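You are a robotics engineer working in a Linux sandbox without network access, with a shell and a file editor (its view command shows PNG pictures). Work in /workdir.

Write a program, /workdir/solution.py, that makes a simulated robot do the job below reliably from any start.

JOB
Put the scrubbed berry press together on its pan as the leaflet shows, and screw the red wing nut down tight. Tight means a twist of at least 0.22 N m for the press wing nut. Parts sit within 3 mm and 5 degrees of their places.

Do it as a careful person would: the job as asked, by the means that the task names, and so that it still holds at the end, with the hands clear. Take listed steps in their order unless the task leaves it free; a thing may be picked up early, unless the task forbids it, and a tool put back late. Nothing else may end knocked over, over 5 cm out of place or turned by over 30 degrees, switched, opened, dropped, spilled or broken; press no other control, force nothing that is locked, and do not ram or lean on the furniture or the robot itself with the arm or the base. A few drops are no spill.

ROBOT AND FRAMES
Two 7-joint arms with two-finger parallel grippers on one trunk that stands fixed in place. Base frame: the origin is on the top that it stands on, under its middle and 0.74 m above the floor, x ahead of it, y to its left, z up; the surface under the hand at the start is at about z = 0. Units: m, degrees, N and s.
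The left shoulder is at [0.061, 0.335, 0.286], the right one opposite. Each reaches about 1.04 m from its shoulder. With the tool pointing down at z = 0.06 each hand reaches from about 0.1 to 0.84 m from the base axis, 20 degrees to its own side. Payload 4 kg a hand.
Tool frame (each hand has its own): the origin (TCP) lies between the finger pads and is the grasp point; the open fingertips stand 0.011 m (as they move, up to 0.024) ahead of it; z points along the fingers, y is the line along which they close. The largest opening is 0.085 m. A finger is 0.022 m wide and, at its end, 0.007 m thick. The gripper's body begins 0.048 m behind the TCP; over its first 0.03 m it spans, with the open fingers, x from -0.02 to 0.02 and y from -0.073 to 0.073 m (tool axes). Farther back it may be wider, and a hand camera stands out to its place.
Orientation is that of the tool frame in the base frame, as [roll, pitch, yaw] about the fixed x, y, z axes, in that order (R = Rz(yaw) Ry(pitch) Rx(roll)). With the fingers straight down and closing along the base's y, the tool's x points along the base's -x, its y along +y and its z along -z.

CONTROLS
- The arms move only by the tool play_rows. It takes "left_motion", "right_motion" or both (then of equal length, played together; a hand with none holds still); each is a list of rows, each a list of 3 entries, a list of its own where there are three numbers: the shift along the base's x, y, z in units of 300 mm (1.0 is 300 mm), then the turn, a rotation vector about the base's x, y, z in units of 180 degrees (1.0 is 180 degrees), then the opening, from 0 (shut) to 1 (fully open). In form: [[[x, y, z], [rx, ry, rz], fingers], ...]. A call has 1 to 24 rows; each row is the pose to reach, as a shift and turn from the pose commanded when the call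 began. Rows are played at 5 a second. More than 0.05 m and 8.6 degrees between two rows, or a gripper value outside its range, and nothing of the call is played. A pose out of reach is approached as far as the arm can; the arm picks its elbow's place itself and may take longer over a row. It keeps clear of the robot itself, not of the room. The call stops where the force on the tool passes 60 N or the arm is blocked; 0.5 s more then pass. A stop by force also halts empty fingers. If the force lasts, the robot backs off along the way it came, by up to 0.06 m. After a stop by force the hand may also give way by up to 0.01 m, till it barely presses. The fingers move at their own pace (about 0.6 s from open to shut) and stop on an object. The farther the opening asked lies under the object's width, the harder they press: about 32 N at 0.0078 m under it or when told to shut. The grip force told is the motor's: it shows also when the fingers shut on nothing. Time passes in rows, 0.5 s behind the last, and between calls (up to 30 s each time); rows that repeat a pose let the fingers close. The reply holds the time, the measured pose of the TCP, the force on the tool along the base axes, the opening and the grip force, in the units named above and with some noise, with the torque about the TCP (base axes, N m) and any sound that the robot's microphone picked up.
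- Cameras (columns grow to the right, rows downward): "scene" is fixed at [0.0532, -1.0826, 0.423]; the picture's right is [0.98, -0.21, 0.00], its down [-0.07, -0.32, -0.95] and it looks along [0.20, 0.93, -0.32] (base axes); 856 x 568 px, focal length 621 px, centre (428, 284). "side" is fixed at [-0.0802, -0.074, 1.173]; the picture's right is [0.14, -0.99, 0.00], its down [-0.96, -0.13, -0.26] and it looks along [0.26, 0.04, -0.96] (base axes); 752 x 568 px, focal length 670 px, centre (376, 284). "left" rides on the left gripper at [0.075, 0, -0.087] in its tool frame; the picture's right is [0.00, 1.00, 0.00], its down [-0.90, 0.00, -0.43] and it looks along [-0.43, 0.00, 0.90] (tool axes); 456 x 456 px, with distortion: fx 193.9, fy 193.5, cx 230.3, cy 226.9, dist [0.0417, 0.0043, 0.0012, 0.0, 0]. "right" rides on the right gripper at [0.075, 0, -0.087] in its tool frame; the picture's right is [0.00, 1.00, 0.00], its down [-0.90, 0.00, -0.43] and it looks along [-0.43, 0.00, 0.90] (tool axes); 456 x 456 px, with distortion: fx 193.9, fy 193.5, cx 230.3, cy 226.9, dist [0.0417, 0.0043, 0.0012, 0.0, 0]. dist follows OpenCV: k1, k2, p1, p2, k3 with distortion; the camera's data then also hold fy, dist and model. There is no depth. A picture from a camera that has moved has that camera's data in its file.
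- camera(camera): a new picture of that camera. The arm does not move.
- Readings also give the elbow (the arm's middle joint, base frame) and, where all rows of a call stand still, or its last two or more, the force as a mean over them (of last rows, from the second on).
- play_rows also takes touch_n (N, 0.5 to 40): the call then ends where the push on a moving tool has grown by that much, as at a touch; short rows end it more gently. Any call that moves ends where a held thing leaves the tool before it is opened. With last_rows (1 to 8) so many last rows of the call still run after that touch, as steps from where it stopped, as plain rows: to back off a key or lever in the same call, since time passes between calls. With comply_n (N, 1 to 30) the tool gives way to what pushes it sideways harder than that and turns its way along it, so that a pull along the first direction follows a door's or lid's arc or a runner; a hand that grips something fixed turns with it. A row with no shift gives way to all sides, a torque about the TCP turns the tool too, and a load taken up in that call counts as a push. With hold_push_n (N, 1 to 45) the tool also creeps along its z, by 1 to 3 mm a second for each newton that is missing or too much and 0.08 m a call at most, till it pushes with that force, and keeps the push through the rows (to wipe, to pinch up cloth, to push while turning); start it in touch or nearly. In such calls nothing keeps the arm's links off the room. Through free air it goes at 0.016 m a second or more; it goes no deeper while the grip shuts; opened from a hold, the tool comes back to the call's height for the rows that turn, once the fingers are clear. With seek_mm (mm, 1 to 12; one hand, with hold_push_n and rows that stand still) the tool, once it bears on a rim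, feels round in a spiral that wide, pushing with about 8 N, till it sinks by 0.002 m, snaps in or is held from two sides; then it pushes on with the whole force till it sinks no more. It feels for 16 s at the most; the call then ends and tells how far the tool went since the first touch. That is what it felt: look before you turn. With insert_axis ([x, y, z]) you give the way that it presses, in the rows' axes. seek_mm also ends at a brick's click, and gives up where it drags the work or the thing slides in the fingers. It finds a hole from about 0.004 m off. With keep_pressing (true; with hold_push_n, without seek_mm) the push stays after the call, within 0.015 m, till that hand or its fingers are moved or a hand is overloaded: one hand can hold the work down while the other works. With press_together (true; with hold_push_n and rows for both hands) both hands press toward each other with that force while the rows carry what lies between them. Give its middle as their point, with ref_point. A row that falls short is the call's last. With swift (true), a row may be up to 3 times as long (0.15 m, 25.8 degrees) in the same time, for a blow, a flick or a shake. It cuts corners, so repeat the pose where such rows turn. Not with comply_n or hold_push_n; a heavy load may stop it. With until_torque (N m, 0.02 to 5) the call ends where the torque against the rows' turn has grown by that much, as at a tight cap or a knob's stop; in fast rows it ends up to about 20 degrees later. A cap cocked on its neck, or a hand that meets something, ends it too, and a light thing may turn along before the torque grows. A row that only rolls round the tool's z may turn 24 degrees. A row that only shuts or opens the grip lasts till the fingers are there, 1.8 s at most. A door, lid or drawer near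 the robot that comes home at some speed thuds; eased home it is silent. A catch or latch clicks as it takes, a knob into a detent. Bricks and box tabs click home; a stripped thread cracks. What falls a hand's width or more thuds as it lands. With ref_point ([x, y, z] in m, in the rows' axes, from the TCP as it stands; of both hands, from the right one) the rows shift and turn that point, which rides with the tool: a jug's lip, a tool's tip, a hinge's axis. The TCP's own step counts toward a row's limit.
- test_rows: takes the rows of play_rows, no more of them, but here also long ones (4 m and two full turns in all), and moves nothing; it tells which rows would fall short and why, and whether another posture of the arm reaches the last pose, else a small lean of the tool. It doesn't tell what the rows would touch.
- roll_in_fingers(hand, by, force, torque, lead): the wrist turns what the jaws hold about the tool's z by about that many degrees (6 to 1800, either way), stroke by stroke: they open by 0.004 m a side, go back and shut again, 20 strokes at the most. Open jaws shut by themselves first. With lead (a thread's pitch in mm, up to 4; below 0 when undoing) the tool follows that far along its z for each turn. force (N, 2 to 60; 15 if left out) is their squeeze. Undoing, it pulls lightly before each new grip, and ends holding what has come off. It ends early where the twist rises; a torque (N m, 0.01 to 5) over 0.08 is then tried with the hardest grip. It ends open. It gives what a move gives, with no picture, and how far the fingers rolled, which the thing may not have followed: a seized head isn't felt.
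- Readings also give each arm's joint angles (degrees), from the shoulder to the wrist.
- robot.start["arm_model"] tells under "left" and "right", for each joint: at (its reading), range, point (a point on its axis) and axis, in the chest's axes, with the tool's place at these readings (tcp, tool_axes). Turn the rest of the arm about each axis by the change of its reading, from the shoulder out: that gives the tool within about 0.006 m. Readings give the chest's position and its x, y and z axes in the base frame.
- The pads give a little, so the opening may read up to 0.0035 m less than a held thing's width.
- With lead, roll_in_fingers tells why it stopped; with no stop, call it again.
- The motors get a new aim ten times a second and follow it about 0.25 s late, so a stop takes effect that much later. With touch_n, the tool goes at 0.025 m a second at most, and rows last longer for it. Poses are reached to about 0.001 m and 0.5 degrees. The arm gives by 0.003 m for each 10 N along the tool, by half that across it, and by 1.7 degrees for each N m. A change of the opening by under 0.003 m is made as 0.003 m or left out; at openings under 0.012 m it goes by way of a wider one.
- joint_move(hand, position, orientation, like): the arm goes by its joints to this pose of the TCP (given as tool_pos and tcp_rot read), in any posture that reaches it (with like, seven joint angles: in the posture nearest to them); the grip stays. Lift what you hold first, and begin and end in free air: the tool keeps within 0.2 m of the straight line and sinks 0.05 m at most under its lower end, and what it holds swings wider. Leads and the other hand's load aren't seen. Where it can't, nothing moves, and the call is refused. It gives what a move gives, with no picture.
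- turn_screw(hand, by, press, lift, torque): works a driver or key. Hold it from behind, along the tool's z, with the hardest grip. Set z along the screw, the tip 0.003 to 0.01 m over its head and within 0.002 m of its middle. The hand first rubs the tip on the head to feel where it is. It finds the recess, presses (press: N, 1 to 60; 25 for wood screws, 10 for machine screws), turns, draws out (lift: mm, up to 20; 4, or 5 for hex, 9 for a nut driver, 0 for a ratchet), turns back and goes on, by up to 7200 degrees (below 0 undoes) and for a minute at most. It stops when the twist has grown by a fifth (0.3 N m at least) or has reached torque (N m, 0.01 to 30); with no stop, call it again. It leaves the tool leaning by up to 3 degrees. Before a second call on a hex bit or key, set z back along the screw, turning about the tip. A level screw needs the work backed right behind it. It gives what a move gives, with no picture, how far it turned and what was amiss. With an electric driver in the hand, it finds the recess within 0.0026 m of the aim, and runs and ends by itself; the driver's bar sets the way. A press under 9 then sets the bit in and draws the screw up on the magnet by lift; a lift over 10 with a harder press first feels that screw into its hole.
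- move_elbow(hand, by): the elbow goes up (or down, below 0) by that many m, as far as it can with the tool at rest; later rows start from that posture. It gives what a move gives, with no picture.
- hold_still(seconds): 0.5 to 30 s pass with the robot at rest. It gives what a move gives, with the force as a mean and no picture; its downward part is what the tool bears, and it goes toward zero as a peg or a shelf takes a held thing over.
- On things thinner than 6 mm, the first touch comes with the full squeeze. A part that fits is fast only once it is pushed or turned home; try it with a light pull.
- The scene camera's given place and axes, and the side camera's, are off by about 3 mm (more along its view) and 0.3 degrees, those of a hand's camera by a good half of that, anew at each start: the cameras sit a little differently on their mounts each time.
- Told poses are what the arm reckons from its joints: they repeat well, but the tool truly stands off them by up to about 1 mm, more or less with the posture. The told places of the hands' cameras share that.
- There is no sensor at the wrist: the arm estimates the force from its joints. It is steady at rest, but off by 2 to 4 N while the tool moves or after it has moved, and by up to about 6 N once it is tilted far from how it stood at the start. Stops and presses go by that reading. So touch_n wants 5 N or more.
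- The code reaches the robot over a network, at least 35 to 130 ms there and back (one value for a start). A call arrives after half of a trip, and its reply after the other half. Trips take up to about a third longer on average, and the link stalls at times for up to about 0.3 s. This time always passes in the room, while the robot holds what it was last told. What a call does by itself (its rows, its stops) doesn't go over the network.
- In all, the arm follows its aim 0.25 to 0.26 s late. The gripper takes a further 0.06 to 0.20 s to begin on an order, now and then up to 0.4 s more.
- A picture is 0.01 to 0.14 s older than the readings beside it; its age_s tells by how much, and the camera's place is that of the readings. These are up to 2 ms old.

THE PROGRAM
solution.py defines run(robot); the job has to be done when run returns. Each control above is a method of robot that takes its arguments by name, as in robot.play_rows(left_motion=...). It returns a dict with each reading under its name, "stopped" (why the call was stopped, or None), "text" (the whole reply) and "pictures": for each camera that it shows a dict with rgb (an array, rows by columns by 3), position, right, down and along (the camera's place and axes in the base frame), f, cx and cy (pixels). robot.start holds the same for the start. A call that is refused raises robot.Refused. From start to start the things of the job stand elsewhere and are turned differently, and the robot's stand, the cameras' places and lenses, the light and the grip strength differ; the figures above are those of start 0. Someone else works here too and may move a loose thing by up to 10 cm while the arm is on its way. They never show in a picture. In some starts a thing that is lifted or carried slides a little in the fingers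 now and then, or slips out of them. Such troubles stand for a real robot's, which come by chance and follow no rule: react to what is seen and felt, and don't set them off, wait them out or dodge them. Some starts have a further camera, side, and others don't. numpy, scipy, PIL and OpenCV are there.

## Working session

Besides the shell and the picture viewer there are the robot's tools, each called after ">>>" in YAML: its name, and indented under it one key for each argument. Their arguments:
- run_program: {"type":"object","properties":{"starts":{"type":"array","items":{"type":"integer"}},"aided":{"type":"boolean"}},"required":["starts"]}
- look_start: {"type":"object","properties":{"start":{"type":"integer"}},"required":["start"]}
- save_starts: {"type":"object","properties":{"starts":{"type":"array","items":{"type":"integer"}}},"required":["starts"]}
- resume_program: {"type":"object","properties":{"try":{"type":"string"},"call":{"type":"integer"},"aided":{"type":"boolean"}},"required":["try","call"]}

Start 0 reads:
time_s: 0.0
left_tool_pos: [0.3561, 0.1234, 0.3943]
left_tcp_rot: [-180.0, 0.1, -179.9]
left_wrist_force: [0.0, 0.0, 0.0]
left_ft_torque: [0.0, 0.0, 0.0]
left_gripper_width: 0.0851
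left_grip_force: 0.0
left_joint angles: [8.9, 8.1, -30.6, 82.9, 4.1, 90.0, 140.7]
left_elbow: [0.116, 0.328, 0.703]
right_tool_pos: [0.4191, -0.1895, 0.3283]
right_tcp_rot: [180.0, 0.0, -180.0]
right_wrist_force: [0.0, 0.0, 0.0]
right_ft_torque: [0.0, 0.0, 0.0]
right_gripper_width: 0.0851
right_grip_force: 0.1
right_joint angles: [-25.8, 22.1, -67.0, 89.2, 20.5, 82.3, 137.4]
right_elbow: [0.194, -0.4049, 0.6779]
chest position: [-0.0, -0.0001, 0.2859]
chest axes: [[1.0, 0.0, 0.0], [0.0, 1.0, 0.0], [0.0, 0.0, 1.0]]
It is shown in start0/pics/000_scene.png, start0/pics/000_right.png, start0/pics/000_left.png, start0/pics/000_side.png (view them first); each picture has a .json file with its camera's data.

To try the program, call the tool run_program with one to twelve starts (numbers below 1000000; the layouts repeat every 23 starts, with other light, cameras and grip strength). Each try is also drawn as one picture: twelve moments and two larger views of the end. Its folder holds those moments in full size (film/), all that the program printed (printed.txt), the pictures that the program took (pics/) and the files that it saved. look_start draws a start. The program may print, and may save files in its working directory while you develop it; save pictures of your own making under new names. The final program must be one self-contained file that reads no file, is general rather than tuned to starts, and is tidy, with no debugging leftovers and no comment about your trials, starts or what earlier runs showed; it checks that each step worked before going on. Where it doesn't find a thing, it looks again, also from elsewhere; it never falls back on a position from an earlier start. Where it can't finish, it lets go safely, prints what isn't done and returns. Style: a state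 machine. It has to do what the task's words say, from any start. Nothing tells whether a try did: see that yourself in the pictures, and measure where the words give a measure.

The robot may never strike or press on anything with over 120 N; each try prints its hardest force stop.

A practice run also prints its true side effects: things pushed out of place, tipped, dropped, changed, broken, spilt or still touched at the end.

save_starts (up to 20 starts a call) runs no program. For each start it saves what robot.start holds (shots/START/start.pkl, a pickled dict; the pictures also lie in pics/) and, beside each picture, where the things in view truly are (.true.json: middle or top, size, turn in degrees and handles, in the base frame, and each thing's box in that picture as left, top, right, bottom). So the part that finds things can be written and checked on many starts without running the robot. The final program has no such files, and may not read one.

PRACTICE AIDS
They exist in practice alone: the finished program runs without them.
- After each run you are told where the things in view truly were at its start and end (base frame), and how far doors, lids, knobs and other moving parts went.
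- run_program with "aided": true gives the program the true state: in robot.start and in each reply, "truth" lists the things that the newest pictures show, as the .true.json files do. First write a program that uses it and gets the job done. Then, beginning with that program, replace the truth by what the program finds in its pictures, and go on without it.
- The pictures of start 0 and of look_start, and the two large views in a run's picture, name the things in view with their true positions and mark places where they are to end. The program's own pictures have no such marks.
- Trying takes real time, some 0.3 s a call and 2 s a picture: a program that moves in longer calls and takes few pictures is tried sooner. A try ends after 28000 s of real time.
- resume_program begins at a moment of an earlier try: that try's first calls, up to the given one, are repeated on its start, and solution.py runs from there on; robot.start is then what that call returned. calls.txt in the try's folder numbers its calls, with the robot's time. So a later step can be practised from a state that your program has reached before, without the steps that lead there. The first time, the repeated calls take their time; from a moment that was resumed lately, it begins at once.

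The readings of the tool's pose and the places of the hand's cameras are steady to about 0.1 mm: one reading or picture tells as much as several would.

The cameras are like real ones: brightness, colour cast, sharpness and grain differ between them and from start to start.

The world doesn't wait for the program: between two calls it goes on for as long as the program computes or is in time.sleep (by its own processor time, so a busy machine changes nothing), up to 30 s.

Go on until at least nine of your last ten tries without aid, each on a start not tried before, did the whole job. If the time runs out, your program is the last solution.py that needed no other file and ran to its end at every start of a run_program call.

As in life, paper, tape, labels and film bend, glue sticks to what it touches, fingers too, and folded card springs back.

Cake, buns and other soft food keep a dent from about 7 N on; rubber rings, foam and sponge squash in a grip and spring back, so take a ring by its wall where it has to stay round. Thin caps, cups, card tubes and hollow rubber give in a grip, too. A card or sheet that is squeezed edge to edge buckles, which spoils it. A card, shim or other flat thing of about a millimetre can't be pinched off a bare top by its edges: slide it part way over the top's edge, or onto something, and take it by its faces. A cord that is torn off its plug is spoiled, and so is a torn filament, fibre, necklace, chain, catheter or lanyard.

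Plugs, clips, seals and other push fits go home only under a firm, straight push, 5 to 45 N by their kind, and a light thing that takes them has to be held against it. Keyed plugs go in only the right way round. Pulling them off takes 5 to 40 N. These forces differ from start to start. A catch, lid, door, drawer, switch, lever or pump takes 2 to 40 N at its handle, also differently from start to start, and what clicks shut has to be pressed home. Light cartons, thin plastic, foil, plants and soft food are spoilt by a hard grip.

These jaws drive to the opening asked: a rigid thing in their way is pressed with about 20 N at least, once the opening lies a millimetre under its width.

```bash
cd /workdir && ls -laR . | head -60 && cat start0/pics/*.json && nproc && free -g
```

```text
.:
total 16
drwxr-xr-x  4 agent agent 4096 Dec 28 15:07 .
drwxr-xr-x 22 root  root  4096 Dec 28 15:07 ..
drwxr-xr-x  2 agent agent 4096 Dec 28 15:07 pics
drwxr-xr-x  3 agent agent 4096 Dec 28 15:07 start0

./pics:
total 8
drwxr-xr-x 2 agent agent 4096 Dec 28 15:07 .
drwxr-xr-x 4 agent agent 4096 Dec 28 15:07 ..

./start0:
total 12
drwxr-xr-x 3 agent agent 4096 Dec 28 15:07 .
drwxr-xr-x 4 agent agent 4096 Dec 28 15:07 ..
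drwxr-xr-x 2 agent agent 4096 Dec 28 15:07 pics

./start0/pics:
total 1760
drwxr-xr-x 2 agent agent   4096 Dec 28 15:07 .
drwxr-xr-x 3 agent agent   4096 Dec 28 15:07 ..
-rw-r--r-- 1 agent agent    269 Jan  1  1970 000_left.json
-rw-r--r-- 1 agent agent 278858 Jan  1  1970 000_left.png
-rw-r--r-- 1 agent agent    267 Jan  1  1970 000_right.json
-rw-r--r-- 1 agent agent 332542 Jan  1  1970 000_right.png
-rw-r--r-- 1 agent agent    194 Jan  1  1970 000_scene.json
-rw-r--r-- 1 agent agent 573643 Jan  1  1970 000_scene.png
-rw-r--r-- 1 agent agent    197 Jan  1  1970 000_side.json
-rw-r--r-- 1 agent agent 580511 Jan  1  1970 000_side.png
{"position": [0.2815, 0.1234, 0.4816], "right": [-0.0001, 1.0, 0.0001], "down": [0.9025, 0.0001, 0.4309], "along": [0.4309, 0.0002, -0.9025], "f": 193.9, "cx": 230.3, "cy": 226.9, "fy": 193.5, "dist": [0.0417, 0.0043, 0.0012, 0.0, 0], "model": "radial", "age_s": 0.016}{"position": [0.3449, -0.1887, 0.4158], "right": [0.0017, 1.0, 0.0004], "down": [0.9028, -0.0018, 0.43], "along": [0.43, -0.0003, -0.9028], "f": 193.9, "cx": 230.3, "cy": 226.9, "fy": 193.5, "dist": [0.0417, 0.0043, 0.0012, 0.0, 0], "model": "radial", "age_s": 0.022}{"position": [0.0532, -1.0826, 0.423], "right": [0.9777, -0.21, 0.0], "down": [-0.068, -0.3165, -0.9461], "along": [0.1987, 0.925, -0.3238], "f": 621.2, "cx": 428.0, "cy": 284.0, "age_s": 0.121}{"position": [-0.0802, -0.074, 1.173], "right": [0.1379, -0.9904, 0.0], "down": [-0.9558, -0.1331, -0.2622], "along": [0.2597, 0.0362, -0.965], "f": 669.5, "cx": 376.0, "cy": 284.0, "age_s": 0.097}2
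               total        used        free      shared  buff/cache   available
Mem:               3           0           3           0           0           3
Swap:              0           0           0
```

View /workdir/start0/pics/000_scene.png

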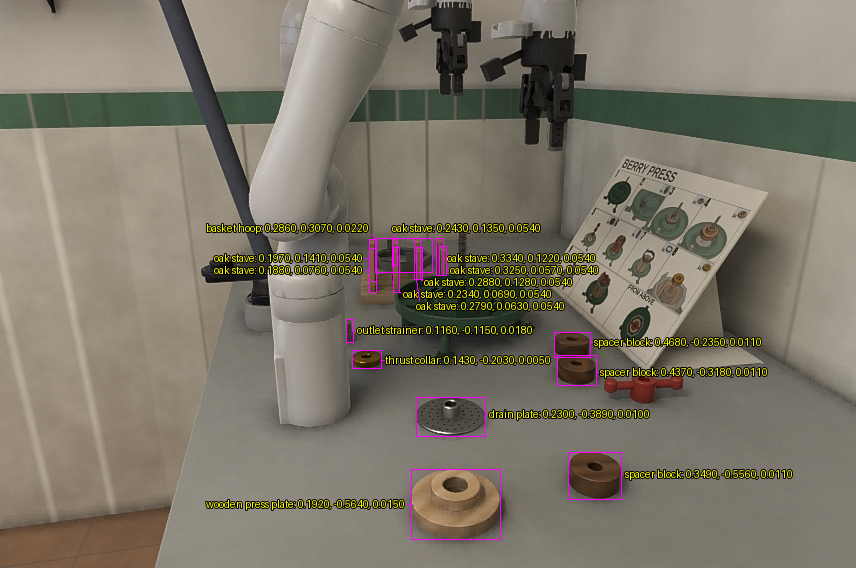

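View /workdir/start0/pics/000_right.png

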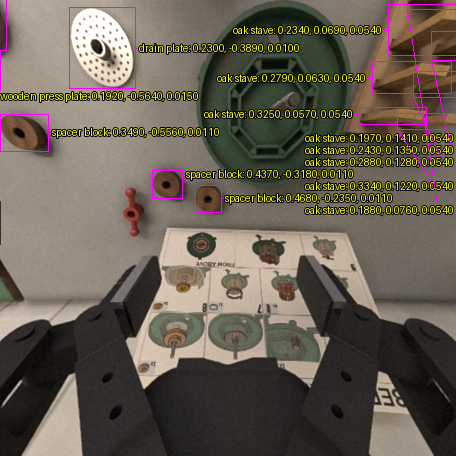

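View /workdir/start0/pics/000_left.png

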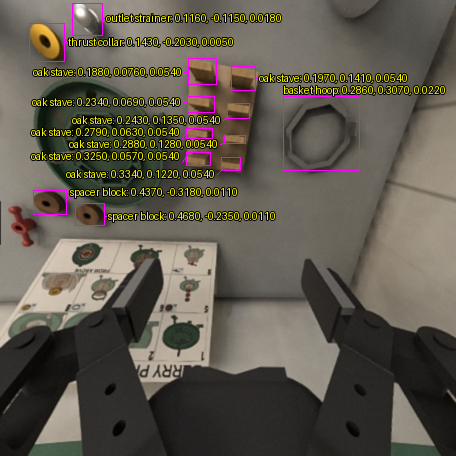

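View /workdir/start0/pics/000_side.png

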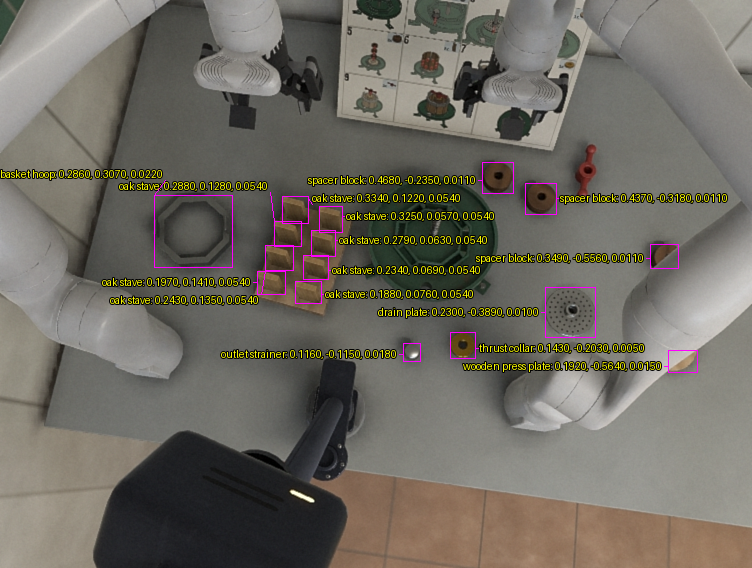

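>>> save_starts:
  starts: [0,1,2,3,4,5,6,7,8,9,10,11]

```text
shots/0: start.pkl, pics/000_scene.true.json, pics/000_right.true.json, pics/000_left.true.json, pics/000_side.true.json
shots/1: start.pkl, pics/000_scene.true.json, pics/000_right.true.json, pics/000_left.true.json, pics/000_side.true.json
shots/2: start.pkl, pics/000_scene.true.json, pics/000_right.true.json, pics/000_left.true.json, pics/000_side.true.json
shots/3: start.pkl, pics/000_scene.true.json, pics/000_right.true.json, pics/000_left.true.json, pics/000_side.true.json
shots/4: start.pkl, pics/000_scene.true.json, pics/000_right.true.json, pics/000_left.true.json, pics/000_side.true.json
shots/5: start.pkl, pics/000_scene.true.json, pics/000_right.true.json, pics/000_left.true.json, pics/000_side.true.json
shots/6: start.pkl, pics/000_scene.true.json, pics/000_right.true.json, pics/000_left.true.json, pics/000_side.true.json
shots/7: start.pkl, pics/000_scene.true.json, pics/000_right.true.json, pics/000_left.true.json, pics/000_side.true.json
shots/8: start.pkl, pics/000_scene.true.json, pics/000_right.true.json, pics/000_left.true.json, pics/000_side.true.json
shots/9: start.pkl, pics/000_scene.true.json, pics/000_right.true.json, pics/000_left.true.json, pics/000_side.true.json
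shots/10: start.pkl, pics/000_scene.true.json, pics/000_right.true.json, pics/000_left.true.json, pics/000_side.true.json
shots/11: start.pkl, pics/000_scene.true.json, pics/000_right.true.json, pics/000_left.true.json, pics/000_side.true.json
```

```bash
cd /workdir && ls -la . && python3 -c "import cv2, scipy, numpy, sys; print(cv2.__version__, scipy.__version__, numpy.__version__, sys.version)"; pip list 2>/dev/null
```

```text
total 20
drwxr-xr-x  5 agent agent 4096 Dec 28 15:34 .
drwxr-xr-x 22 root  root  4096 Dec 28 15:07 ..
drwxr-xr-x  2 agent agent 4096 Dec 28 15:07 pics
drwxr-xr-x 14 agent agent 4096 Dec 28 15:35 shots
drwxr-xr-x  3 agent agent 4096 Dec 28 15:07 start0
4.12.0 1.16.1 2.3.5 3.13.15 (main, Aug  5 2026, 12:25:43) [GCC 15.3.0]
```

```bash
cd /workdir && ls -R shots/0 shots/1 && for f in shots/0/pics/*.true.json; do echo $f; cat $f; echo; done; python3 -c "
import pickle
d=pickle.load(open('shots/0/start.pkl','rb'))
for k,v in d.items():
    if k=='pictures':
        for c,p in v.items(): print(c,{kk:(vv.shape if hasattr(vv,'shape') else vv) for kk,vv in p.items()})
    else: print(k,':',v)
"
```

```text
shots/0:
pics
start.pkl

shots/0/pics:
000_left.json
000_left.png
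000_left.true.json
000_right.json
000_right.png
000_right.true.json
000_scene.json
000_scene.png
000_scene.true.json
000_side.json
000_side.png
000_side.true.json

shots/1:
pics
start.pkl

shots/1/pics:
000_left.json
000_left.png
000_left.true.json
000_right.json
000_right.png
000_right.true.json
000_scene.json
000_scene.png
000_scene.true.json
000_side.json
000_side.png
000_side.true.json
shots/0/pics/000_left.true.json
{"time_s": 0.0, "things": [{"name": "outlet strainer", "centre": [0.116, -0.115, 0.018], "size": [0.029, 0.029, 0.036], "yaw": -11.0, "tilt": 0, "foot_top_z": [0.0, 0.036], "box": [72, 3, 102, 35]}, {"name": "drain plate", "centre": [0.23, -0.389, 0.01], "size": [0.09, 0.09, 0.02], "yaw": -20.0, "tilt": 0, "foot_top_z": [0.0, 0.02]}, {"name": "wooden press plate", "centre": [0.192, -0.564, 0.015], "size": [0.09, 0.09, 0.03], "yaw": 39.0, "tilt": 0, "foot_top_z": [0.0, 0.03]}, {"name": "spacer block", "centre": [0.468, -0.235, 0.011], "size": [0.054, 0.054, 0.022], "yaw": -9.0, "tilt": 0, "foot_top_z": [0.0, 0.022], "box": [75, 203, 104, 225]}, {"name": "spacer block", "centre": [0.437, -0.318, 0.011], "size": [0.054, 0.054, 0.022], "yaw": -116.0, "tilt": 0, "foot_top_z": [0.0, 0.022], "box": [33, 190, 66, 214]}, {"name": "spacer block", "centre": [0.349, -0.556, 0.011], "size": [0.054, 0.054, 0.022], "yaw": -2.0, "tilt": 0, "foot_top_z": [0.0, 0.022]}, {"name": "thrust collar", "centre": [0.143, -0.203, 0.005], "size": [0.044, 0.044, 0.01], "yaw": 23.0, "tilt": 0, "foot_top_z": [0.0, 0.01], "box": [29, 23, 64, 61]}, {"name": "oak stave", "centre": [0.197, 0.141, 0.054], "size": [0.036, 0.01, 0.095], "yaw": -98.0, "tilt": 0, "foot_top_z": [0.006, 0.101], "box": [231, 66, 255, 90]}, {"name": "oak stave", "centre": [0.243, 0.135, 0.054], "size": [0.036, 0.01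, 0.095], "yaw": -98.0, "tilt": 0, "foot_top_z": [0.006, 0.101], "box": [227, 103, 249, 118]}, {"name": "oak stave", "centre": [0.288, 0.128, 0.054], "size": [0.036, 0.01, 0.095], "yaw": -98.0, "tilt": 0, "foot_top_z": [0.006, 0.101], "box": [224, 135, 245, 143]}, {"name": "oak stave", "centre": [0.334, 0.122, 0.054], "size": [0.036, 0.01, 0.095], "yaw": -98.0, "tilt": 0, "foot_top_z": [0.006, 0.101], "box": [221, 157, 240, 170]}, {"name": "oak stave", "centre": [0.188, 0.076, 0.054], "size": [0.036, 0.01, 0.095], "yaw": -98.0, "tilt": 0, "foot_top_z": [0.006, 0.101], "box": [188, 58, 216, 84]}, {"name": "oak stave", "centre": [0.234, 0.069, 0.054], "size": [0.036, 0.01, 0.095], "yaw": -98.0, "tilt": 0, "foot_top_z": [0.006, 0.101], "box": [187, 96, 214, 112]}, {"name": "oak stave", "centre": [0.279, 0.063, 0.054], "size": [0.036, 0.01, 0.095], "yaw": -98.0, "tilt": 0, "foot_top_z": [0.006, 0.101], "box": [186, 128, 212, 138]}, {"name": "oak stave", "centre": [0.325, 0.057, 0.054], "size": [0.036, 0.01, 0.095], "yaw": -98.0, "tilt": 0, "foot_top_z": [0.006, 0.101], "box": [186, 152, 210, 165]}, {"name": "basket hoop", "centre": [0.286, 0.307, 0.022], "size": [0.13, 0.13, 0.044], "yaw": -79.0, "tilt": 0, "foot_top_z": [0.0, 0.044], "box": [283, 96, 359, 170]}]}
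shots/0/pics/000_right.true.json
{"time_s": 0.0, "things": [{"name": "outlet strainer", "centre": [0.116, -0.115, 0.018], "size": [0.029, 0.029, 0.036], "yaw": -11.0, "tilt": 0, "foot_top_z": [0.0, 0.036]}, {"name": "drain plate", "centre": [0.23, -0.389, 0.01], "size": [0.09, 0.09, 0.02], "yaw": -20.0, "tilt": 0, "foot_top_z": [0.0, 0.02], "box": [69, 7, 135, 88]}, {"name": "wooden press plate", "centre": [0.192, -0.564, 0.015], "size": [0.09, 0.09, 0.03], "yaw": 39.0, "tilt": 0, "foot_top_z": [0.0, 0.03], "box": [-15, -14, 6, 50]}, {"name": "spacer block", "centre": [0.468, -0.235, 0.011], "size": [0.054, 0.054, 0.022], "yaw": -9.0, "tilt": 0, "foot_top_z": [0.0, 0.022], "box": [195, 185, 221, 212]}, {"name": "spacer block", "centre": [0.437, -0.318, 0.011], "size": [0.054, 0.054, 0.022], "yaw": -116.0, "tilt": 0, "foot_top_z": [0.0, 0.022], "box": [152, 170, 182, 198]}, {"name": "spacer block", "centre": [0.349, -0.556, 0.011], "size": [0.054, 0.054, 0.022], "yaw": -2.0, "tilt": 0, "foot_top_z": [0.0, 0.022], "box": [0, 114, 48, 151]}, {"name": "thrust collar", "centre": [0.143, -0.203, 0.005], "size": [0.044, 0.044, 0.01], "yaw": 23.0, "tilt": 0, "foot_top_z": [0.0, 0.01]}, {"name": "oak stave", "centre": [0.197, 0.141, 0.054], "size": [0.036, 0.01, 0.095], "yaw": -98.0, "tilt": 0, "foot_top_z": [0.006, 0.101], "box": [456, -11, 475, 9]}, {"name": "oak stave", "centre": [0.243, 0.135, 0.054], "size": [0.036, 0.01, 0.095], "yaw": -98.0, "tilt": 0, "foot_top_z": [0.006, 0.101], "box": [431, 31, 470, 60]}, {"name": "oak stave", "centre": [0.288, 0.128, 0.054], "size": [0.036, 0.01, 0.095], "yaw": -98.0, "tilt": 0, "foot_top_z": [0.006, 0.101], "box": [413, 71, 467, 97]}, {"name": "oak stave", "centre": [0.334, 0.122, 0.054], "size": [0.036, 0.01, 0.095], "yaw": -98.0, "tilt":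 0, "foot_top_z": [0.006, 0.101], "box": [397, 113, 464, 129]}, {"name": "oak stave", "centre": [0.188, 0.076, 0.054], "size": [0.036, 0.01, 0.095], "yaw": -98.0, "tilt": 0, "foot_top_z": [0.006, 0.101], "box": [407, -16, 467, 9]}, {"name": "oak stave", "centre": [0.234, 0.069, 0.054], "size": [0.036, 0.01, 0.095], "yaw": -98.0, "tilt": 0, "foot_top_z": [0.006, 0.101], "box": [388, 4, 473, 55]}, {"name": "oak stave", "centre": [0.279, 0.063, 0.054], "size": [0.036, 0.01, 0.095], "yaw": -98.0, "tilt": 0, "foot_top_z": [0.006, 0.101], "box": [372, 61, 451, 93]}, {"name": "oak stave", "centre": [0.325, 0.057, 0.054], "size": [0.036, 0.01, 0.095], "yaw": -98.0, "tilt": 0, "foot_top_z": [0.006, 0.101], "box": [359, 107, 426, 124]}, {"name": "basket hoop", "centre": [0.286, 0.307, 0.022], "size": [0.13, 0.13, 0.044], "yaw": -79.0, "tilt": 0, "foot_top_z": [0.0, 0.044]}]}
shots/0/pics/000_scene.true.json
{"time_s": 0.0, "things": [{"name": "outlet strainer", "centre": [0.116, -0.115, 0.018], "size": [0.029, 0.029, 0.036], "yaw": -11.0, "tilt": 0, "foot_top_z": [0.0, 0.036], "box": [346, 319, 353, 342]}, {"name": "drain plate", "centre": [0.23, -0.389, 0.01], "size": [0.09, 0.09, 0.02], "yaw": -20.0, "tilt": 0, "foot_top_z": [0.0, 0.02], "box": [416, 397, 485, 436]}, {"name": "wooden press plate", "centre": [0.192, -0.564, 0.015], "size": [0.09, 0.09, 0.03], "yaw": 39.0, "tilt": 0, "foot_top_z": [0.0, 0.03], "box": [411, 469, 500, 539]}, {"name": "spacer block", "centre": [0.468, -0.235, 0.011], "size": [0.054, 0.054, 0.022], "yaw": -9.0, "tilt": 0, "foot_top_z": [0.0, 0.022], "box": [554, 332, 590, 357]}, {"name": "spacer block", "centre": [0.437, -0.318, 0.011], "size": [0.054, 0.054, 0.022], "yaw": -116.0, "tilt": 0, "foot_top_z": [0.0, 0.022], "box": [557, 355, 596, 385]}, {"name":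 "spacer block", "centre": [0.349, -0.556, 0.011], "size": [0.054, 0.054, 0.022], "yaw": -2.0, "tilt": 0, "foot_top_z": [0.0, 0.022], "box": [568, 452, 621, 499]}, {"name": "thrust collar", "centre": [0.143, -0.203, 0.005], "size": [0.044, 0.044, 0.01], "yaw": 23.0, "tilt": 0, "foot_top_z": [0.0, 0.01], "box": [352, 350, 381, 368]}, {"name": "oak stave", "centre": [0.197, 0.141, 0.054], "size": [0.036, 0.01, 0.095], "yaw": -98.0, "tilt": 0, "foot_top_z": [0.006, 0.101], "box": [369, 239, 376, 281]}, {"name": "oak stave", "centre": [0.243, 0.135, 0.054], "size": [0.036, 0.01, 0.095], "yaw": -98.0, "tilt": 0, "foot_top_z": [0.006, 0.101], "box": [392, 239, 397, 265]}, {"name": "oak stave", "centre": [0.288, 0.128, 0.054], "size": [0.036, 0.01, 0.095], "yaw": -98.0, "tilt": 0, "foot_top_z": [0.006, 0.101], "box": [414, 238, 420, 279]}, {"name": "oak stave", "centre": [0.334, 0.122, 0.054], "size": [0.036, 0.01, 0.095], "yaw": -98.0, "tilt": 0, "foot_top_z": [0.006, 0.101], "box": [436, 238, 443, 275]}, {"name": "oak stave", "centre": [0.188, 0.076, 0.054], "size": [0.036, 0.01, 0.095], "yaw": -98.0, "tilt": 0, "foot_top_z": [0.006, 0.101], "box": [369, 248, 376, 292]}, {"name": "oak stave", "centre": [0.234, 0.069, 0.054], "size": [0.036, 0.01, 0.095], "yaw": -98.0, "tilt": 0, "foot_top_z": [0.006, 0.101], "box": [393, 247, 399, 292]}, {"name": "oak stave", "centre": [0.279, 0.063, 0.054], "size": [0.036, 0.01, 0.095], "yaw": -98.0, "tilt": 0, "foot_top_z": [0.006, 0.101], "box": [416, 247, 422, 279]}, {"name": "oak stave", "centre": [0.325, 0.057, 0.054], "size": [0.036, 0.01, 0.095], "yaw": -98.0, "tilt": 0, "foot_top_z": [0.006, 0.101], "box": [439, 246, 446, 275]}, {"name": "basket hoop", "centre": [0.286, 0.307, 0.022], "size": [0.13, 0.13, 0.044], "yaw": -79.0, "tilt":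 0, "foot_top_z": [0.0, 0.044], "box": [375, 238, 432, 272]}]}
shots/0/pics/000_side.true.json
{"time_s": 0.0, "things": [{"name": "outlet strainer", "centre": [0.116, -0.115, 0.018], "size": [0.029, 0.029, 0.036], "yaw": -11.0, "tilt": 0, "foot_top_z": [0.0, 0.036], "box": [403, 343, 420, 361]}, {"name": "drain plate", "centre": [0.23, -0.389, 0.01], "size": [0.09, 0.09, 0.02], "yaw": -20.0, "tilt": 0, "foot_top_z": [0.0, 0.02], "box": [545, 287, 595, 337]}, {"name": "wooden press plate", "centre": [0.192, -0.564, 0.015], "size": [0.09, 0.09, 0.03], "yaw": 39.0, "tilt": 0, "foot_top_z": [0.0, 0.03], "box": [668, 350, 697, 372]}, {"name": "spacer block", "centre": [0.468, -0.235, 0.011], "size": [0.054, 0.054, 0.022], "yaw": -9.0, "tilt": 0, "foot_top_z": [0.0, 0.022], "box": [482, 162, 513, 193]}, {"name": "spacer block", "centre": [0.437, -0.318, 0.011], "size": [0.054, 0.054, 0.022], "yaw": -116.0, "tilt": 0, "foot_top_z": [0.0, 0.022], "box": [525, 183, 556, 214]}, {"name": "spacer block", "centre": [0.349, -0.556, 0.011], "size": [0.054, 0.054, 0.022], "yaw": -2.0, "tilt": 0, "foot_top_z": [0.0, 0.022], "box": [650, 244, 678, 268]}, {"name": "thrust collar", "centre": [0.143, -0.203, 0.005], "size": [0.044, 0.044, 0.01], "yaw": 23.0, "tilt": 0, "foot_top_z": [0.0, 0.01], "box": [450, 332, 475, 358]}, {"name": "oak stave", "centre": [0.197, 0.141, 0.054], "size": [0.036, 0.01, 0.095], "yaw": -98.0, "tilt": 0, "foot_top_z": [0.006, 0.101], "box": [257, 271, 285, 294]}, {"name": "oak stave", "centre": [0.243, 0.135, 0.054], "size": [0.036, 0.01, 0.095], "yaw": -98.0, "tilt": 0, "foot_top_z": [0.006, 0.101], "box": [265, 245, 293, 270]}, {"name": "oak stave", "centre": [0.288, 0.128, 0.054], "size": [0.036, 0.01, 0.095], "yaw": -98.0, "tilt": 0, "foot_top_z": [0.006, 0.101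], "box": [274, 221, 301, 246]}, {"name": "oak stave", "centre": [0.334, 0.122, 0.054], "size": [0.036, 0.01, 0.095], "yaw": -98.0, "tilt": 0, "foot_top_z": [0.006, 0.101], "box": [282, 196, 308, 223]}, {"name": "oak stave", "centre": [0.188, 0.076, 0.054], "size": [0.036, 0.01, 0.095], "yaw": -98.0, "tilt": 0, "foot_top_z": [0.006, 0.101], "box": [295, 281, 321, 303]}, {"name": "oak stave", "centre": [0.234, 0.069, 0.054], "size": [0.036, 0.01, 0.095], "yaw": -98.0, "tilt": 0, "foot_top_z": [0.006, 0.101], "box": [303, 255, 328, 279]}, {"name": "oak stave", "centre": [0.279, 0.063, 0.054], "size": [0.036, 0.01, 0.095], "yaw": -98.0, "tilt": 0, "foot_top_z": [0.006, 0.101], "box": [311, 230, 335, 256]}, {"name": "oak stave", "centre": [0.325, 0.057, 0.054], "size": [0.036, 0.01, 0.095], "yaw": -98.0, "tilt": 0, "foot_top_z": [0.006, 0.101], "box": [319, 206, 342, 232]}, {"name": "basket hoop", "centre": [0.286, 0.307, 0.022], "size": [0.13, 0.13, 0.044], "yaw": -79.0, "tilt": 0, "foot_top_z": [0.0, 0.044], "box": [154, 195, 232, 267]}]}
stopped : None
text : time_s: 0.0
left_tool_pos: [0.3561, 0.1234, 0.3943]
left_tcp_rot: [-180.0, 0.1, -179.9]
left_wrist_force: [0.0, 0.0, 0.0]
left_ft_torque: [0.0, 0.0, 0.0]
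left_gripper_width: 0.0851
left_grip_force: 0.0
left_joint angles: [8.9, 8.1, -30.6, 82.9, 4.1, 90.0, 140.7]
left_elbow: [0.116, 0.328, 0.703]
right_tool_pos: [0.4191, -0.1895, 0.3283]
right_tcp_rot: [180.0, 0.0, -180.0]
right_wrist_force: [0.0, 0.0, 0.0]
right_ft_torque: [0.0, 0.0, 0.0]
right_gripper_width: 0.0851
right_grip_force: 0.1
right_joint angles: [-25.8, 22.1, -67.0, 89.2, 20.5, 82.3, 137.4]
right_elbow: [0.194, -0.4049, 0.6779]
chest position: [-0.0, -0.0001, 0.2859]
chest axes: [[1.0, 0.0, 0.0], [0.0, 1.0, 0.0], [0.0, 0.0, 1.0]]
time_s : 0.0
left_tool_pos : [0.3561, 0.1234, 0.3943]
left_tcp_rot : [-180.0, 0.1, -179.9]
left_wrist_force : [0.0, 0.0, 0.0]
left_ft_torque : [0.0, 0.0, 0.0]
left_gripper_width : 0.0851
left_grip_force : 0.0
left_joint angles : [8.9, 8.1, -30.6, 82.9, 4.1, 90.0, 140.7]
left_elbow : [0.116, 0.328, 0.703]
right_tool_pos : [0.4191, -0.1895, 0.3283]
right_tcp_rot : [180.0, 0.0, -180.0]
right_wrist_force : [0.0, 0.0, 0.0]
right_ft_torque : [0.0, 0.0, 0.0]
right_gripper_width : 0.0851
right_grip_force : 0.1
right_joint angles : [-25.8, 22.1, -67.0, 89.2, 20.5, 82.3, 137.4]
right_elbow : [0.194, -0.4049, 0.6779]
chest position : [-0.0, -0.0001, 0.2859]
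chest axes : [[1.0, 0.0, 0.0], [0.0, 1.0, 0.0], [0.0, 0.0, 1.0]]
scene {'position': (3,), 'right': (3,), 'down': (3,), 'along': (3,), 'f': 621.2, 'cx': 428.0, 'cy': 284.0, 'age_s': 0.121, 'rgb': (568, 856, 3)}
right {'position': (3,), 'right': (3,), 'down': (3,), 'along': (3,), 'f': 193.9, 'cx': 230.3, 'cy': 226.9, 'fy': 193.5, 'dist': (5,), 'model': 'radial', 'age_s': 0.022, 'rgb': (456, 456, 3)}
left {'position': (3,), 'right': (3,), 'down': (3,), 'along': (3,), 'f': 193.9, 'cx': 230.3, 'cy': 226.9, 'fy': 193.5, 'dist': (5,), 'model': 'radial', 'age_s': 0.016, 'rgb': (456, 456, 3)}
side {'position': (3,), 'right': (3,), 'down': (3,), 'along': (3,), 'f': 669.5, 'cx': 376.0, 'cy': 284.0, 'age_s': 0.097, 'rgb': (568, 752, 3)}
arm_model : {'left': {'at': [8.88, 8.11, -30.59, 82.91, 4.14, 90.03, 140.72], 'range': [[-175.0, 175.0], [-126.0, 126.0], [-175.0, 175.0], [2.0, 145.0], [-175.0, 175.0], [-117.0, 117.0], [-175.0, 175.0]], 'point': [[0.06, 0.33, -0.1283], [0.0608, 0.3353, 0.0], [0.0912, 0.337, 0.2083], [0.1165, 0.3275, 0.417], [0.2739, 0.1908, 0.4178], [0.3559, 0.1237, 0.418], [0.3559, 0.1235, 0.2505]], 'axis': [[0.0, 0.0, -1.0], [0.1544, 0.988, 0.0], [0.1395, -0.0218, 0.99], [0.6307, 0.7727, -0.0718], [0.7747, -0.6323, 0.0015], [0.6323, 0.7747, 0.0003], [0.001, -0.0004, -1.0]], 'slides': [False, False, False, False, False, False, False], 'tcp': [0.3561, 0.1234, 0.1085], 'tool_axes': [[-1.0, -0.0011, -0.001], [-0.0011, 1.0, -0.0004], [0.001, -0.0004, -1.0]]}, 'right': {'at': [-25.75, 22.11, -67.02, 89.21, 20.47, 82.3, 137.45], 'range': [[-175.0, 175.0], [-126.0, 126.0], [-175.0, 175.0], [2.0, 145.0], [-175.0, 175.0], [-117.0, 117.0], [-175.0, 175.0]], 'point': [[0.06, -0.33, -0.1283], [0.0577, -0.3348, 0.0], [0.1262, -0.375, 0.1949], [0.1937, -0.4048, 0.3921], [0.3421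, -0.2606, 0.3663], [0.4194, -0.1895, 0.3521], [0.4192, -0.1894, 0.1847]], 'axis': [[0.0, 0.0, 1.0], [0.4344, 0.9007, 0.0], [-0.339, 0.1635, -0.9265], [-0.5986, 0.7222, 0.3465], [-0.7304, -0.6697, 0.1341], [-0.6758, 0.737, 0.0], [0.0001, 0.0002, 1.0]], 'slides': [False, False, False, False, False, False, False], 'tcp': [0.4192, -0.1894, 0.0426], 'tool_axes': [[-1.0, 0.0006, 0.0001], [0.0006, 1.0, -0.0002], [-0.0001, -0.0002, -1.0]]}}
```

>>> save_starts:
  starts: [12,13,14,15,16,17,18,19,20,21,22]

```text
shots/12: start.pkl, pics/000_scene.true.json, pics/000_right.true.json, pics/000_left.true.json, pics/000_side.true.json
shots/13: start.pkl, pics/000_scene.true.json, pics/000_right.true.json, pics/000_left.true.json, pics/000_side.true.json
shots/14: start.pkl, pics/000_scene.true.json, pics/000_right.true.json, pics/000_left.true.json, pics/000_side.true.json
shots/15: start.pkl, pics/000_scene.true.json, pics/000_right.true.json, pics/000_left.true.json, pics/000_side.true.json
shots/16: start.pkl, pics/000_scene.true.json, pics/000_right.true.json, pics/000_left.true.json, pics/000_side.true.json
shots/17: start.pkl, pics/000_scene.true.json, pics/000_right.true.json, pics/000_left.true.json, pics/000_side.true.json
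shots/18: start.pkl, pics/000_scene.true.json, pics/000_right.true.json, pics/000_left.true.json, pics/000_side.true.json
shots/19: start.pkl, pics/000_scene.true.json, pics/000_right.true.json, pics/000_left.true.json, pics/000_side.true.json
shots/20: start.pkl, pics/000_scene.true.json, pics/000_right.true.json, pics/000_left.true.json, pics/000_side.true.json
shots/21: start.pkl, pics/000_scene.true.json, pics/000_right.true.json, pics/000_left.true.json, pics/000_side.true.json
shots/22: start.pkl, pics/000_scene.true.json, pics/000_right.true.json, pics/000_left.true.json, pics/000_side.true.json
```

```bash
cd /workdir && mkdir -p v && cat > /tmp/a.py <<'E'
import pickle, json, numpy as np, cv2
ims=[];sides=[]
for s in range(23):
    d=pickle.load(open(f'shots/{s}/start.pkl','rb'))
    P=d['pictures']
    print(s,{c:(P[c]['rgb'].shape[:2],P[c]['f']) for c in P}, d['left_tool_pos'],d['left_tcp_rot'],d['right_tool_pos'],d['right_tcp_rot'],d['chest position'], P['scene']['position'])
    im=cv2.resize(P['scene']['rgb'],(640,426),interpolation=cv2.INTER_AREA).copy()
    cv2.putText(im,str(s),(10,30),0,1,(255,255,0),2)
    ims.append(im)
    if 'side' in P:
        im=cv2.resize(P['side']['rgb'],(640,426),interpolation=cv2.INTER_AREA).copy()
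        cv2.putText(im,str(s),(10,30),0,1,(255,255,0),2)
        sides.append(im)
def sheet(ims,name):
    while len(ims)%6: ims.append(np.zeros_like(ims[0]))
    for k in range(len(ims)//6):
        a=ims[6*k:6*k+6]
        cv2.imwrite(f'v/{name}{k}.png',np.vstack([np.hstack(a[:3]),np.hstack(a[3:])])[:,:,::-1])
sheet(ims,'scene');sheet(sides,'side')
E
python3 /tmp/a.py; ls v
```

```text
0 {'scene': ((568, 856), 621.2), 'right': ((456, 456), 193.9), 'left': ((456, 456), 193.9), 'side': ((568, 752), 669.5)} [0.3561, 0.1234, 0.3943] [-180.0, 0.1, -179.9] [0.4191, -0.1895, 0.3283] [180.0, 0.0, -180.0] [-0.0, -0.0001, 0.2859] [ 0.0532 -1.0826  0.423 ]
1 {'scene': ((568, 856), 780.3), 'right': ((456, 456), 193.9), 'left': ((456, 456), 193.9), 'side': ((568, 752), 637.2)} [0.4542, 0.0707, 0.4224] [-180.0, 0.0, -180.0] [0.3791, -0.2615, 0.3447] [-180.0, 0.1, 179.8] [-0.0, -0.0001, 0.2858] [-0.6465 -1.1252  0.6655]
2 {'scene': ((568, 856), 710.2), 'right': ((456, 456), 193.9), 'left': ((456, 456), 193.9), 'side': ((568, 752), 630.6)} [0.3854, 0.5971, 0.3703] [-180.0, 0.0, 179.9] [0.3757, 0.0209, 0.3041] [179.9, 0.1, -180.0] [0.0, 0.0, 0.2859] [-0.4837 -0.5041  0.4258]
3 {'scene': ((568, 856), 780.3), 'right': ((456, 456), 193.9), 'left': ((456, 456), 193.9), 'side': ((568, 752), 682.6)} [0.4224, 0.1835, 0.3459] [-179.9, 0.1, -179.7] [0.432, -0.1579, 0.3353] [180.0, 0.0, 179.9] [0.0002, -0.0001, 0.2858] [-0.3666 -1.6029  0.6224]
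4 {'scene': ((568, 856), 780.3), 'right': ((456, 456), 193.9), 'left': ((456, 456), 193.9), 'side': ((568, 752), 502.6)} [0.3895, 0.4345, 0.3321] [-180.0, 0.0, 180.0] [0.453, 0.0795, 0.3042] [180.0, 0.1, 180.0] [0.0001, -0.0, 0.2858] [-0.0819 -1.0545  0.4164]
5 {'scene': ((568, 856), 641.5), 'right': ((456, 456), 193.9), 'left': ((456, 456), 193.9), 'side': ((568, 752), 596.0)} [0.4875, 0.4676, 0.3255] [179.9, 0.1, 179.9] [0.3758, -0.0044, 0.3929] [180.0, -0.1, -180.0] [0.0001, 0.0001, 0.2855] [ 0.2885 -0.9042  0.3913]
6 {'scene': ((568, 856), 581.1), 'right': ((456, 456), 193.9), 'left': ((456, 456), 193.9), 'side': ((568, 752), 573.0)} [0.4891, 0.416, 0.3499] [179.9, 0.1, -179.9] [0.4595, -0.0195, 0.371] [180.0, 0.0, 179.9] [-0.0001, 0.0001, 0.2859] [ 0.6153 -0.7705  0.4725]
7 {'scene': ((568, 856), 605.3), 'right': ((456, 456), 193.9), 'left': ((456, 456), 193.9), 'side': ((568, 752), 779.5)} [0.4292, 0.1647, 0.3461] [-180.0, 0.0, -179.9] [0.3529, -0.1309, 0.3866] [180.0, 0.0, 180.0] [0.0001, 0.0001, 0.2858] [ 0.6042 -0.9148  0.6073]
8 {'scene': ((568, 856), 780.3), 'right': ((456, 456), 193.9), 'left': ((456, 456), 193.9), 'side': ((568, 752), 667.8)} [0.4183, 0.1914, 0.3705] [180.0, 0.0, 180.0] [0.4311, -0.1588, 0.3657] [-179.9, -0.1, 180.0] [-0.0, -0.0002, 0.2858] [ 0.1831 -1.3131  0.5344]
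9 {'scene': ((568, 856), 587.5), 'right': ((456, 456), 193.9), 'left': ((456, 456), 193.9), 'side': ((568, 752), 780.3)} [0.3698, 0.0722, 0.3486] [180.0, 0.1, -180.0] [0.3679, -0.2764, 0.3779] [179.9, 0.0, 179.8] [-0.0, -0.0001, 0.2858] [ 0.1863 -1.0856  0.4682]
10 {'scene': ((568, 856), 549.4), 'right': ((456, 456), 193.9), 'left': ((456, 456), 193.9), 'side': ((568, 752), 780.3)} [0.3509, 0.136, 0.3731] [180.0, 0.0, 180.0] [0.4266, -0.1727, 0.3703] [179.9, 0.0, 179.9] [-0.0002, -0.0, 0.2858] [ 0.2622 -1.0225  0.6199]
11 {'scene': ((568, 856), 562.2), 'right': ((456, 456), 193.9), 'left': ((456, 456), 193.9), 'side': ((568, 752), 689.2)} [0.4466, 0.1122, 0.3283] [-179.9, 0.1, -180.0] [0.4026, -0.2223, 0.3755] [179.9, 0.0, -180.0] [0.0002, 0.0001, 0.2858] [ 0.5311 -1.017   0.6146]
12 {'scene': ((568, 856), 684.7), 'right': ((456, 456), 193.9), 'left': ((456, 456), 193.9), 'side': ((568, 752), 780.3)} [0.3454, 0.1492, 0.4092] [-180.0, 0.0, -180.0] [0.3429, -0.154, 0.4188] [-179.9, 0.0, -180.0] [0.0001, 0.0, 0.2861] [ 0.234  -1.0643  0.4151]
13 {'scene': ((568, 856), 780.3), 'right': ((456, 456), 193.9), 'left': ((456, 456), 193.9), 'side': ((568, 752), 780.3)} [0.4412, 0.4247, 0.4086] [180.0, 0.0, 180.0] [0.3746, -0.0351, 0.3981] [180.0, 0.0, 180.0] [-0.0001, -0.0001, 0.2859] [-0.8892 -1.8484  0.6148]
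14 {'scene': ((568, 856), 682.2), 'right': ((456, 456), 193.9), 'left': ((456, 456), 193.9), 'side': ((568, 752), 736.7)} [0.3516, 0.1342, 0.4287] [-180.0, 0.1, 180.0] [0.4105, -0.2071, 0.3559] [-180.0, 0.0, 179.9] [0.0, 0.0001, 0.2858] [-0.3329 -0.7386  0.6031]
15 {'scene': ((568, 856), 780.3), 'right': ((456, 456), 193.9), 'left': ((456, 456), 193.9), 'side': ((568, 752), 760.4)} [0.3672, 0.2773, 0.4002] [-179.9, 0.0, -180.0] [0.4517, -0.0838, 0.3246] [180.0, -0.1, -179.9] [0.0001, 0.0, 0.2857] [ 0.5826 -1.2877  0.6508]
16 {'scene': ((568, 856), 670.2), 'right': ((456, 456), 193.9), 'left': ((456, 456), 193.9), 'side': ((568, 752), 578.8)} [0.3171, 0.2021, 0.3997] [180.0, 0.0, -180.0] [0.3568, -0.1201, 0.3657] [180.0, 0.0, 179.9] [-0.0001, 0.0001, 0.2859] [ 0.0402 -1.0183  0.5414]
17 {'scene': ((568, 856), 633.0), 'right': ((456, 456), 193.9), 'left': ((456, 456), 193.9), 'side': ((568, 752), 660.3)} [0.3002, 0.4529, 0.4124] [-180.0, 0.0, -180.0] [0.3735, 0.0452, 0.3039] [180.0, 0.0, -180.0] [0.0, -0.0001, 0.2857] [ 0.4785 -0.6836  0.5305]
18 {'scene': ((568, 856), 678.8), 'right': ((456, 456), 193.9), 'left': ((456, 456), 193.9), 'side': ((568, 752), 780.3)} [0.4186, 0.1904, 0.3777] [-179.9, 0.1, -180.0] [0.3982, -0.2296, 0.3603] [-179.9, 0.0, -179.9] [0.0001, -0.0001, 0.2856] [ 0.2812 -0.9744  0.4667]
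19 {'scene': ((568, 856), 696.2), 'right': ((456, 456), 193.9), 'left': ((456, 456), 193.9), 'side': ((568, 752), 780.3)} [0.3469, 0.5054, 0.3705] [-180.0, 0.0, 179.9] [0.3727, 0.0515, 0.3618] [180.0, 0.0, -180.0] [0.0, 0.0003, 0.2859] [ 0.639  -0.7464  0.4273]
20 {'scene': ((568, 856), 632.6), 'right': ((456, 456), 193.9), 'left': ((456, 456), 193.9), 'side': ((568, 752), 610.3)} [0.3082, 0.342, 0.4151] [-180.0, 0.0, -179.9] [0.3764, 0.0033, 0.3036] [180.0, 0.0, 179.9] [0.0001, 0.0, 0.2857] [ 0.4127 -0.7214  0.4662]
21 {'scene': ((568, 856), 574.4), 'right': ((456, 456), 193.9), 'left': ((456, 456), 193.9), 'side': ((568, 752), 706.7)} [0.2995, 0.2281, 0.4226] [179.9, 0.0, 180.0] [0.455, -0.0659, 0.3802] [179.9, 0.0, 179.9] [-0.0, 0.0, 0.2858] [ 0.5128 -0.9291  0.6069]
22 {'scene': ((568, 856), 780.3), 'right': ((456, 456), 193.9), 'left': ((456, 456), 193.9), 'side': ((568, 752), 662.9)} [0.3626, 0.1006, 0.4258] [-180.0, 0.0, -180.0] [0.2947, -0.234, 0.4164] [-180.0, 0.0, 180.0] [-0.0001, 0.0001, 0.2858] [ 0.6391 -1.3011  0.5337]
scene0.png
scene1.png
scene2.png
scene3.png
side0.png
side1.png
side2.png
side3.png
```

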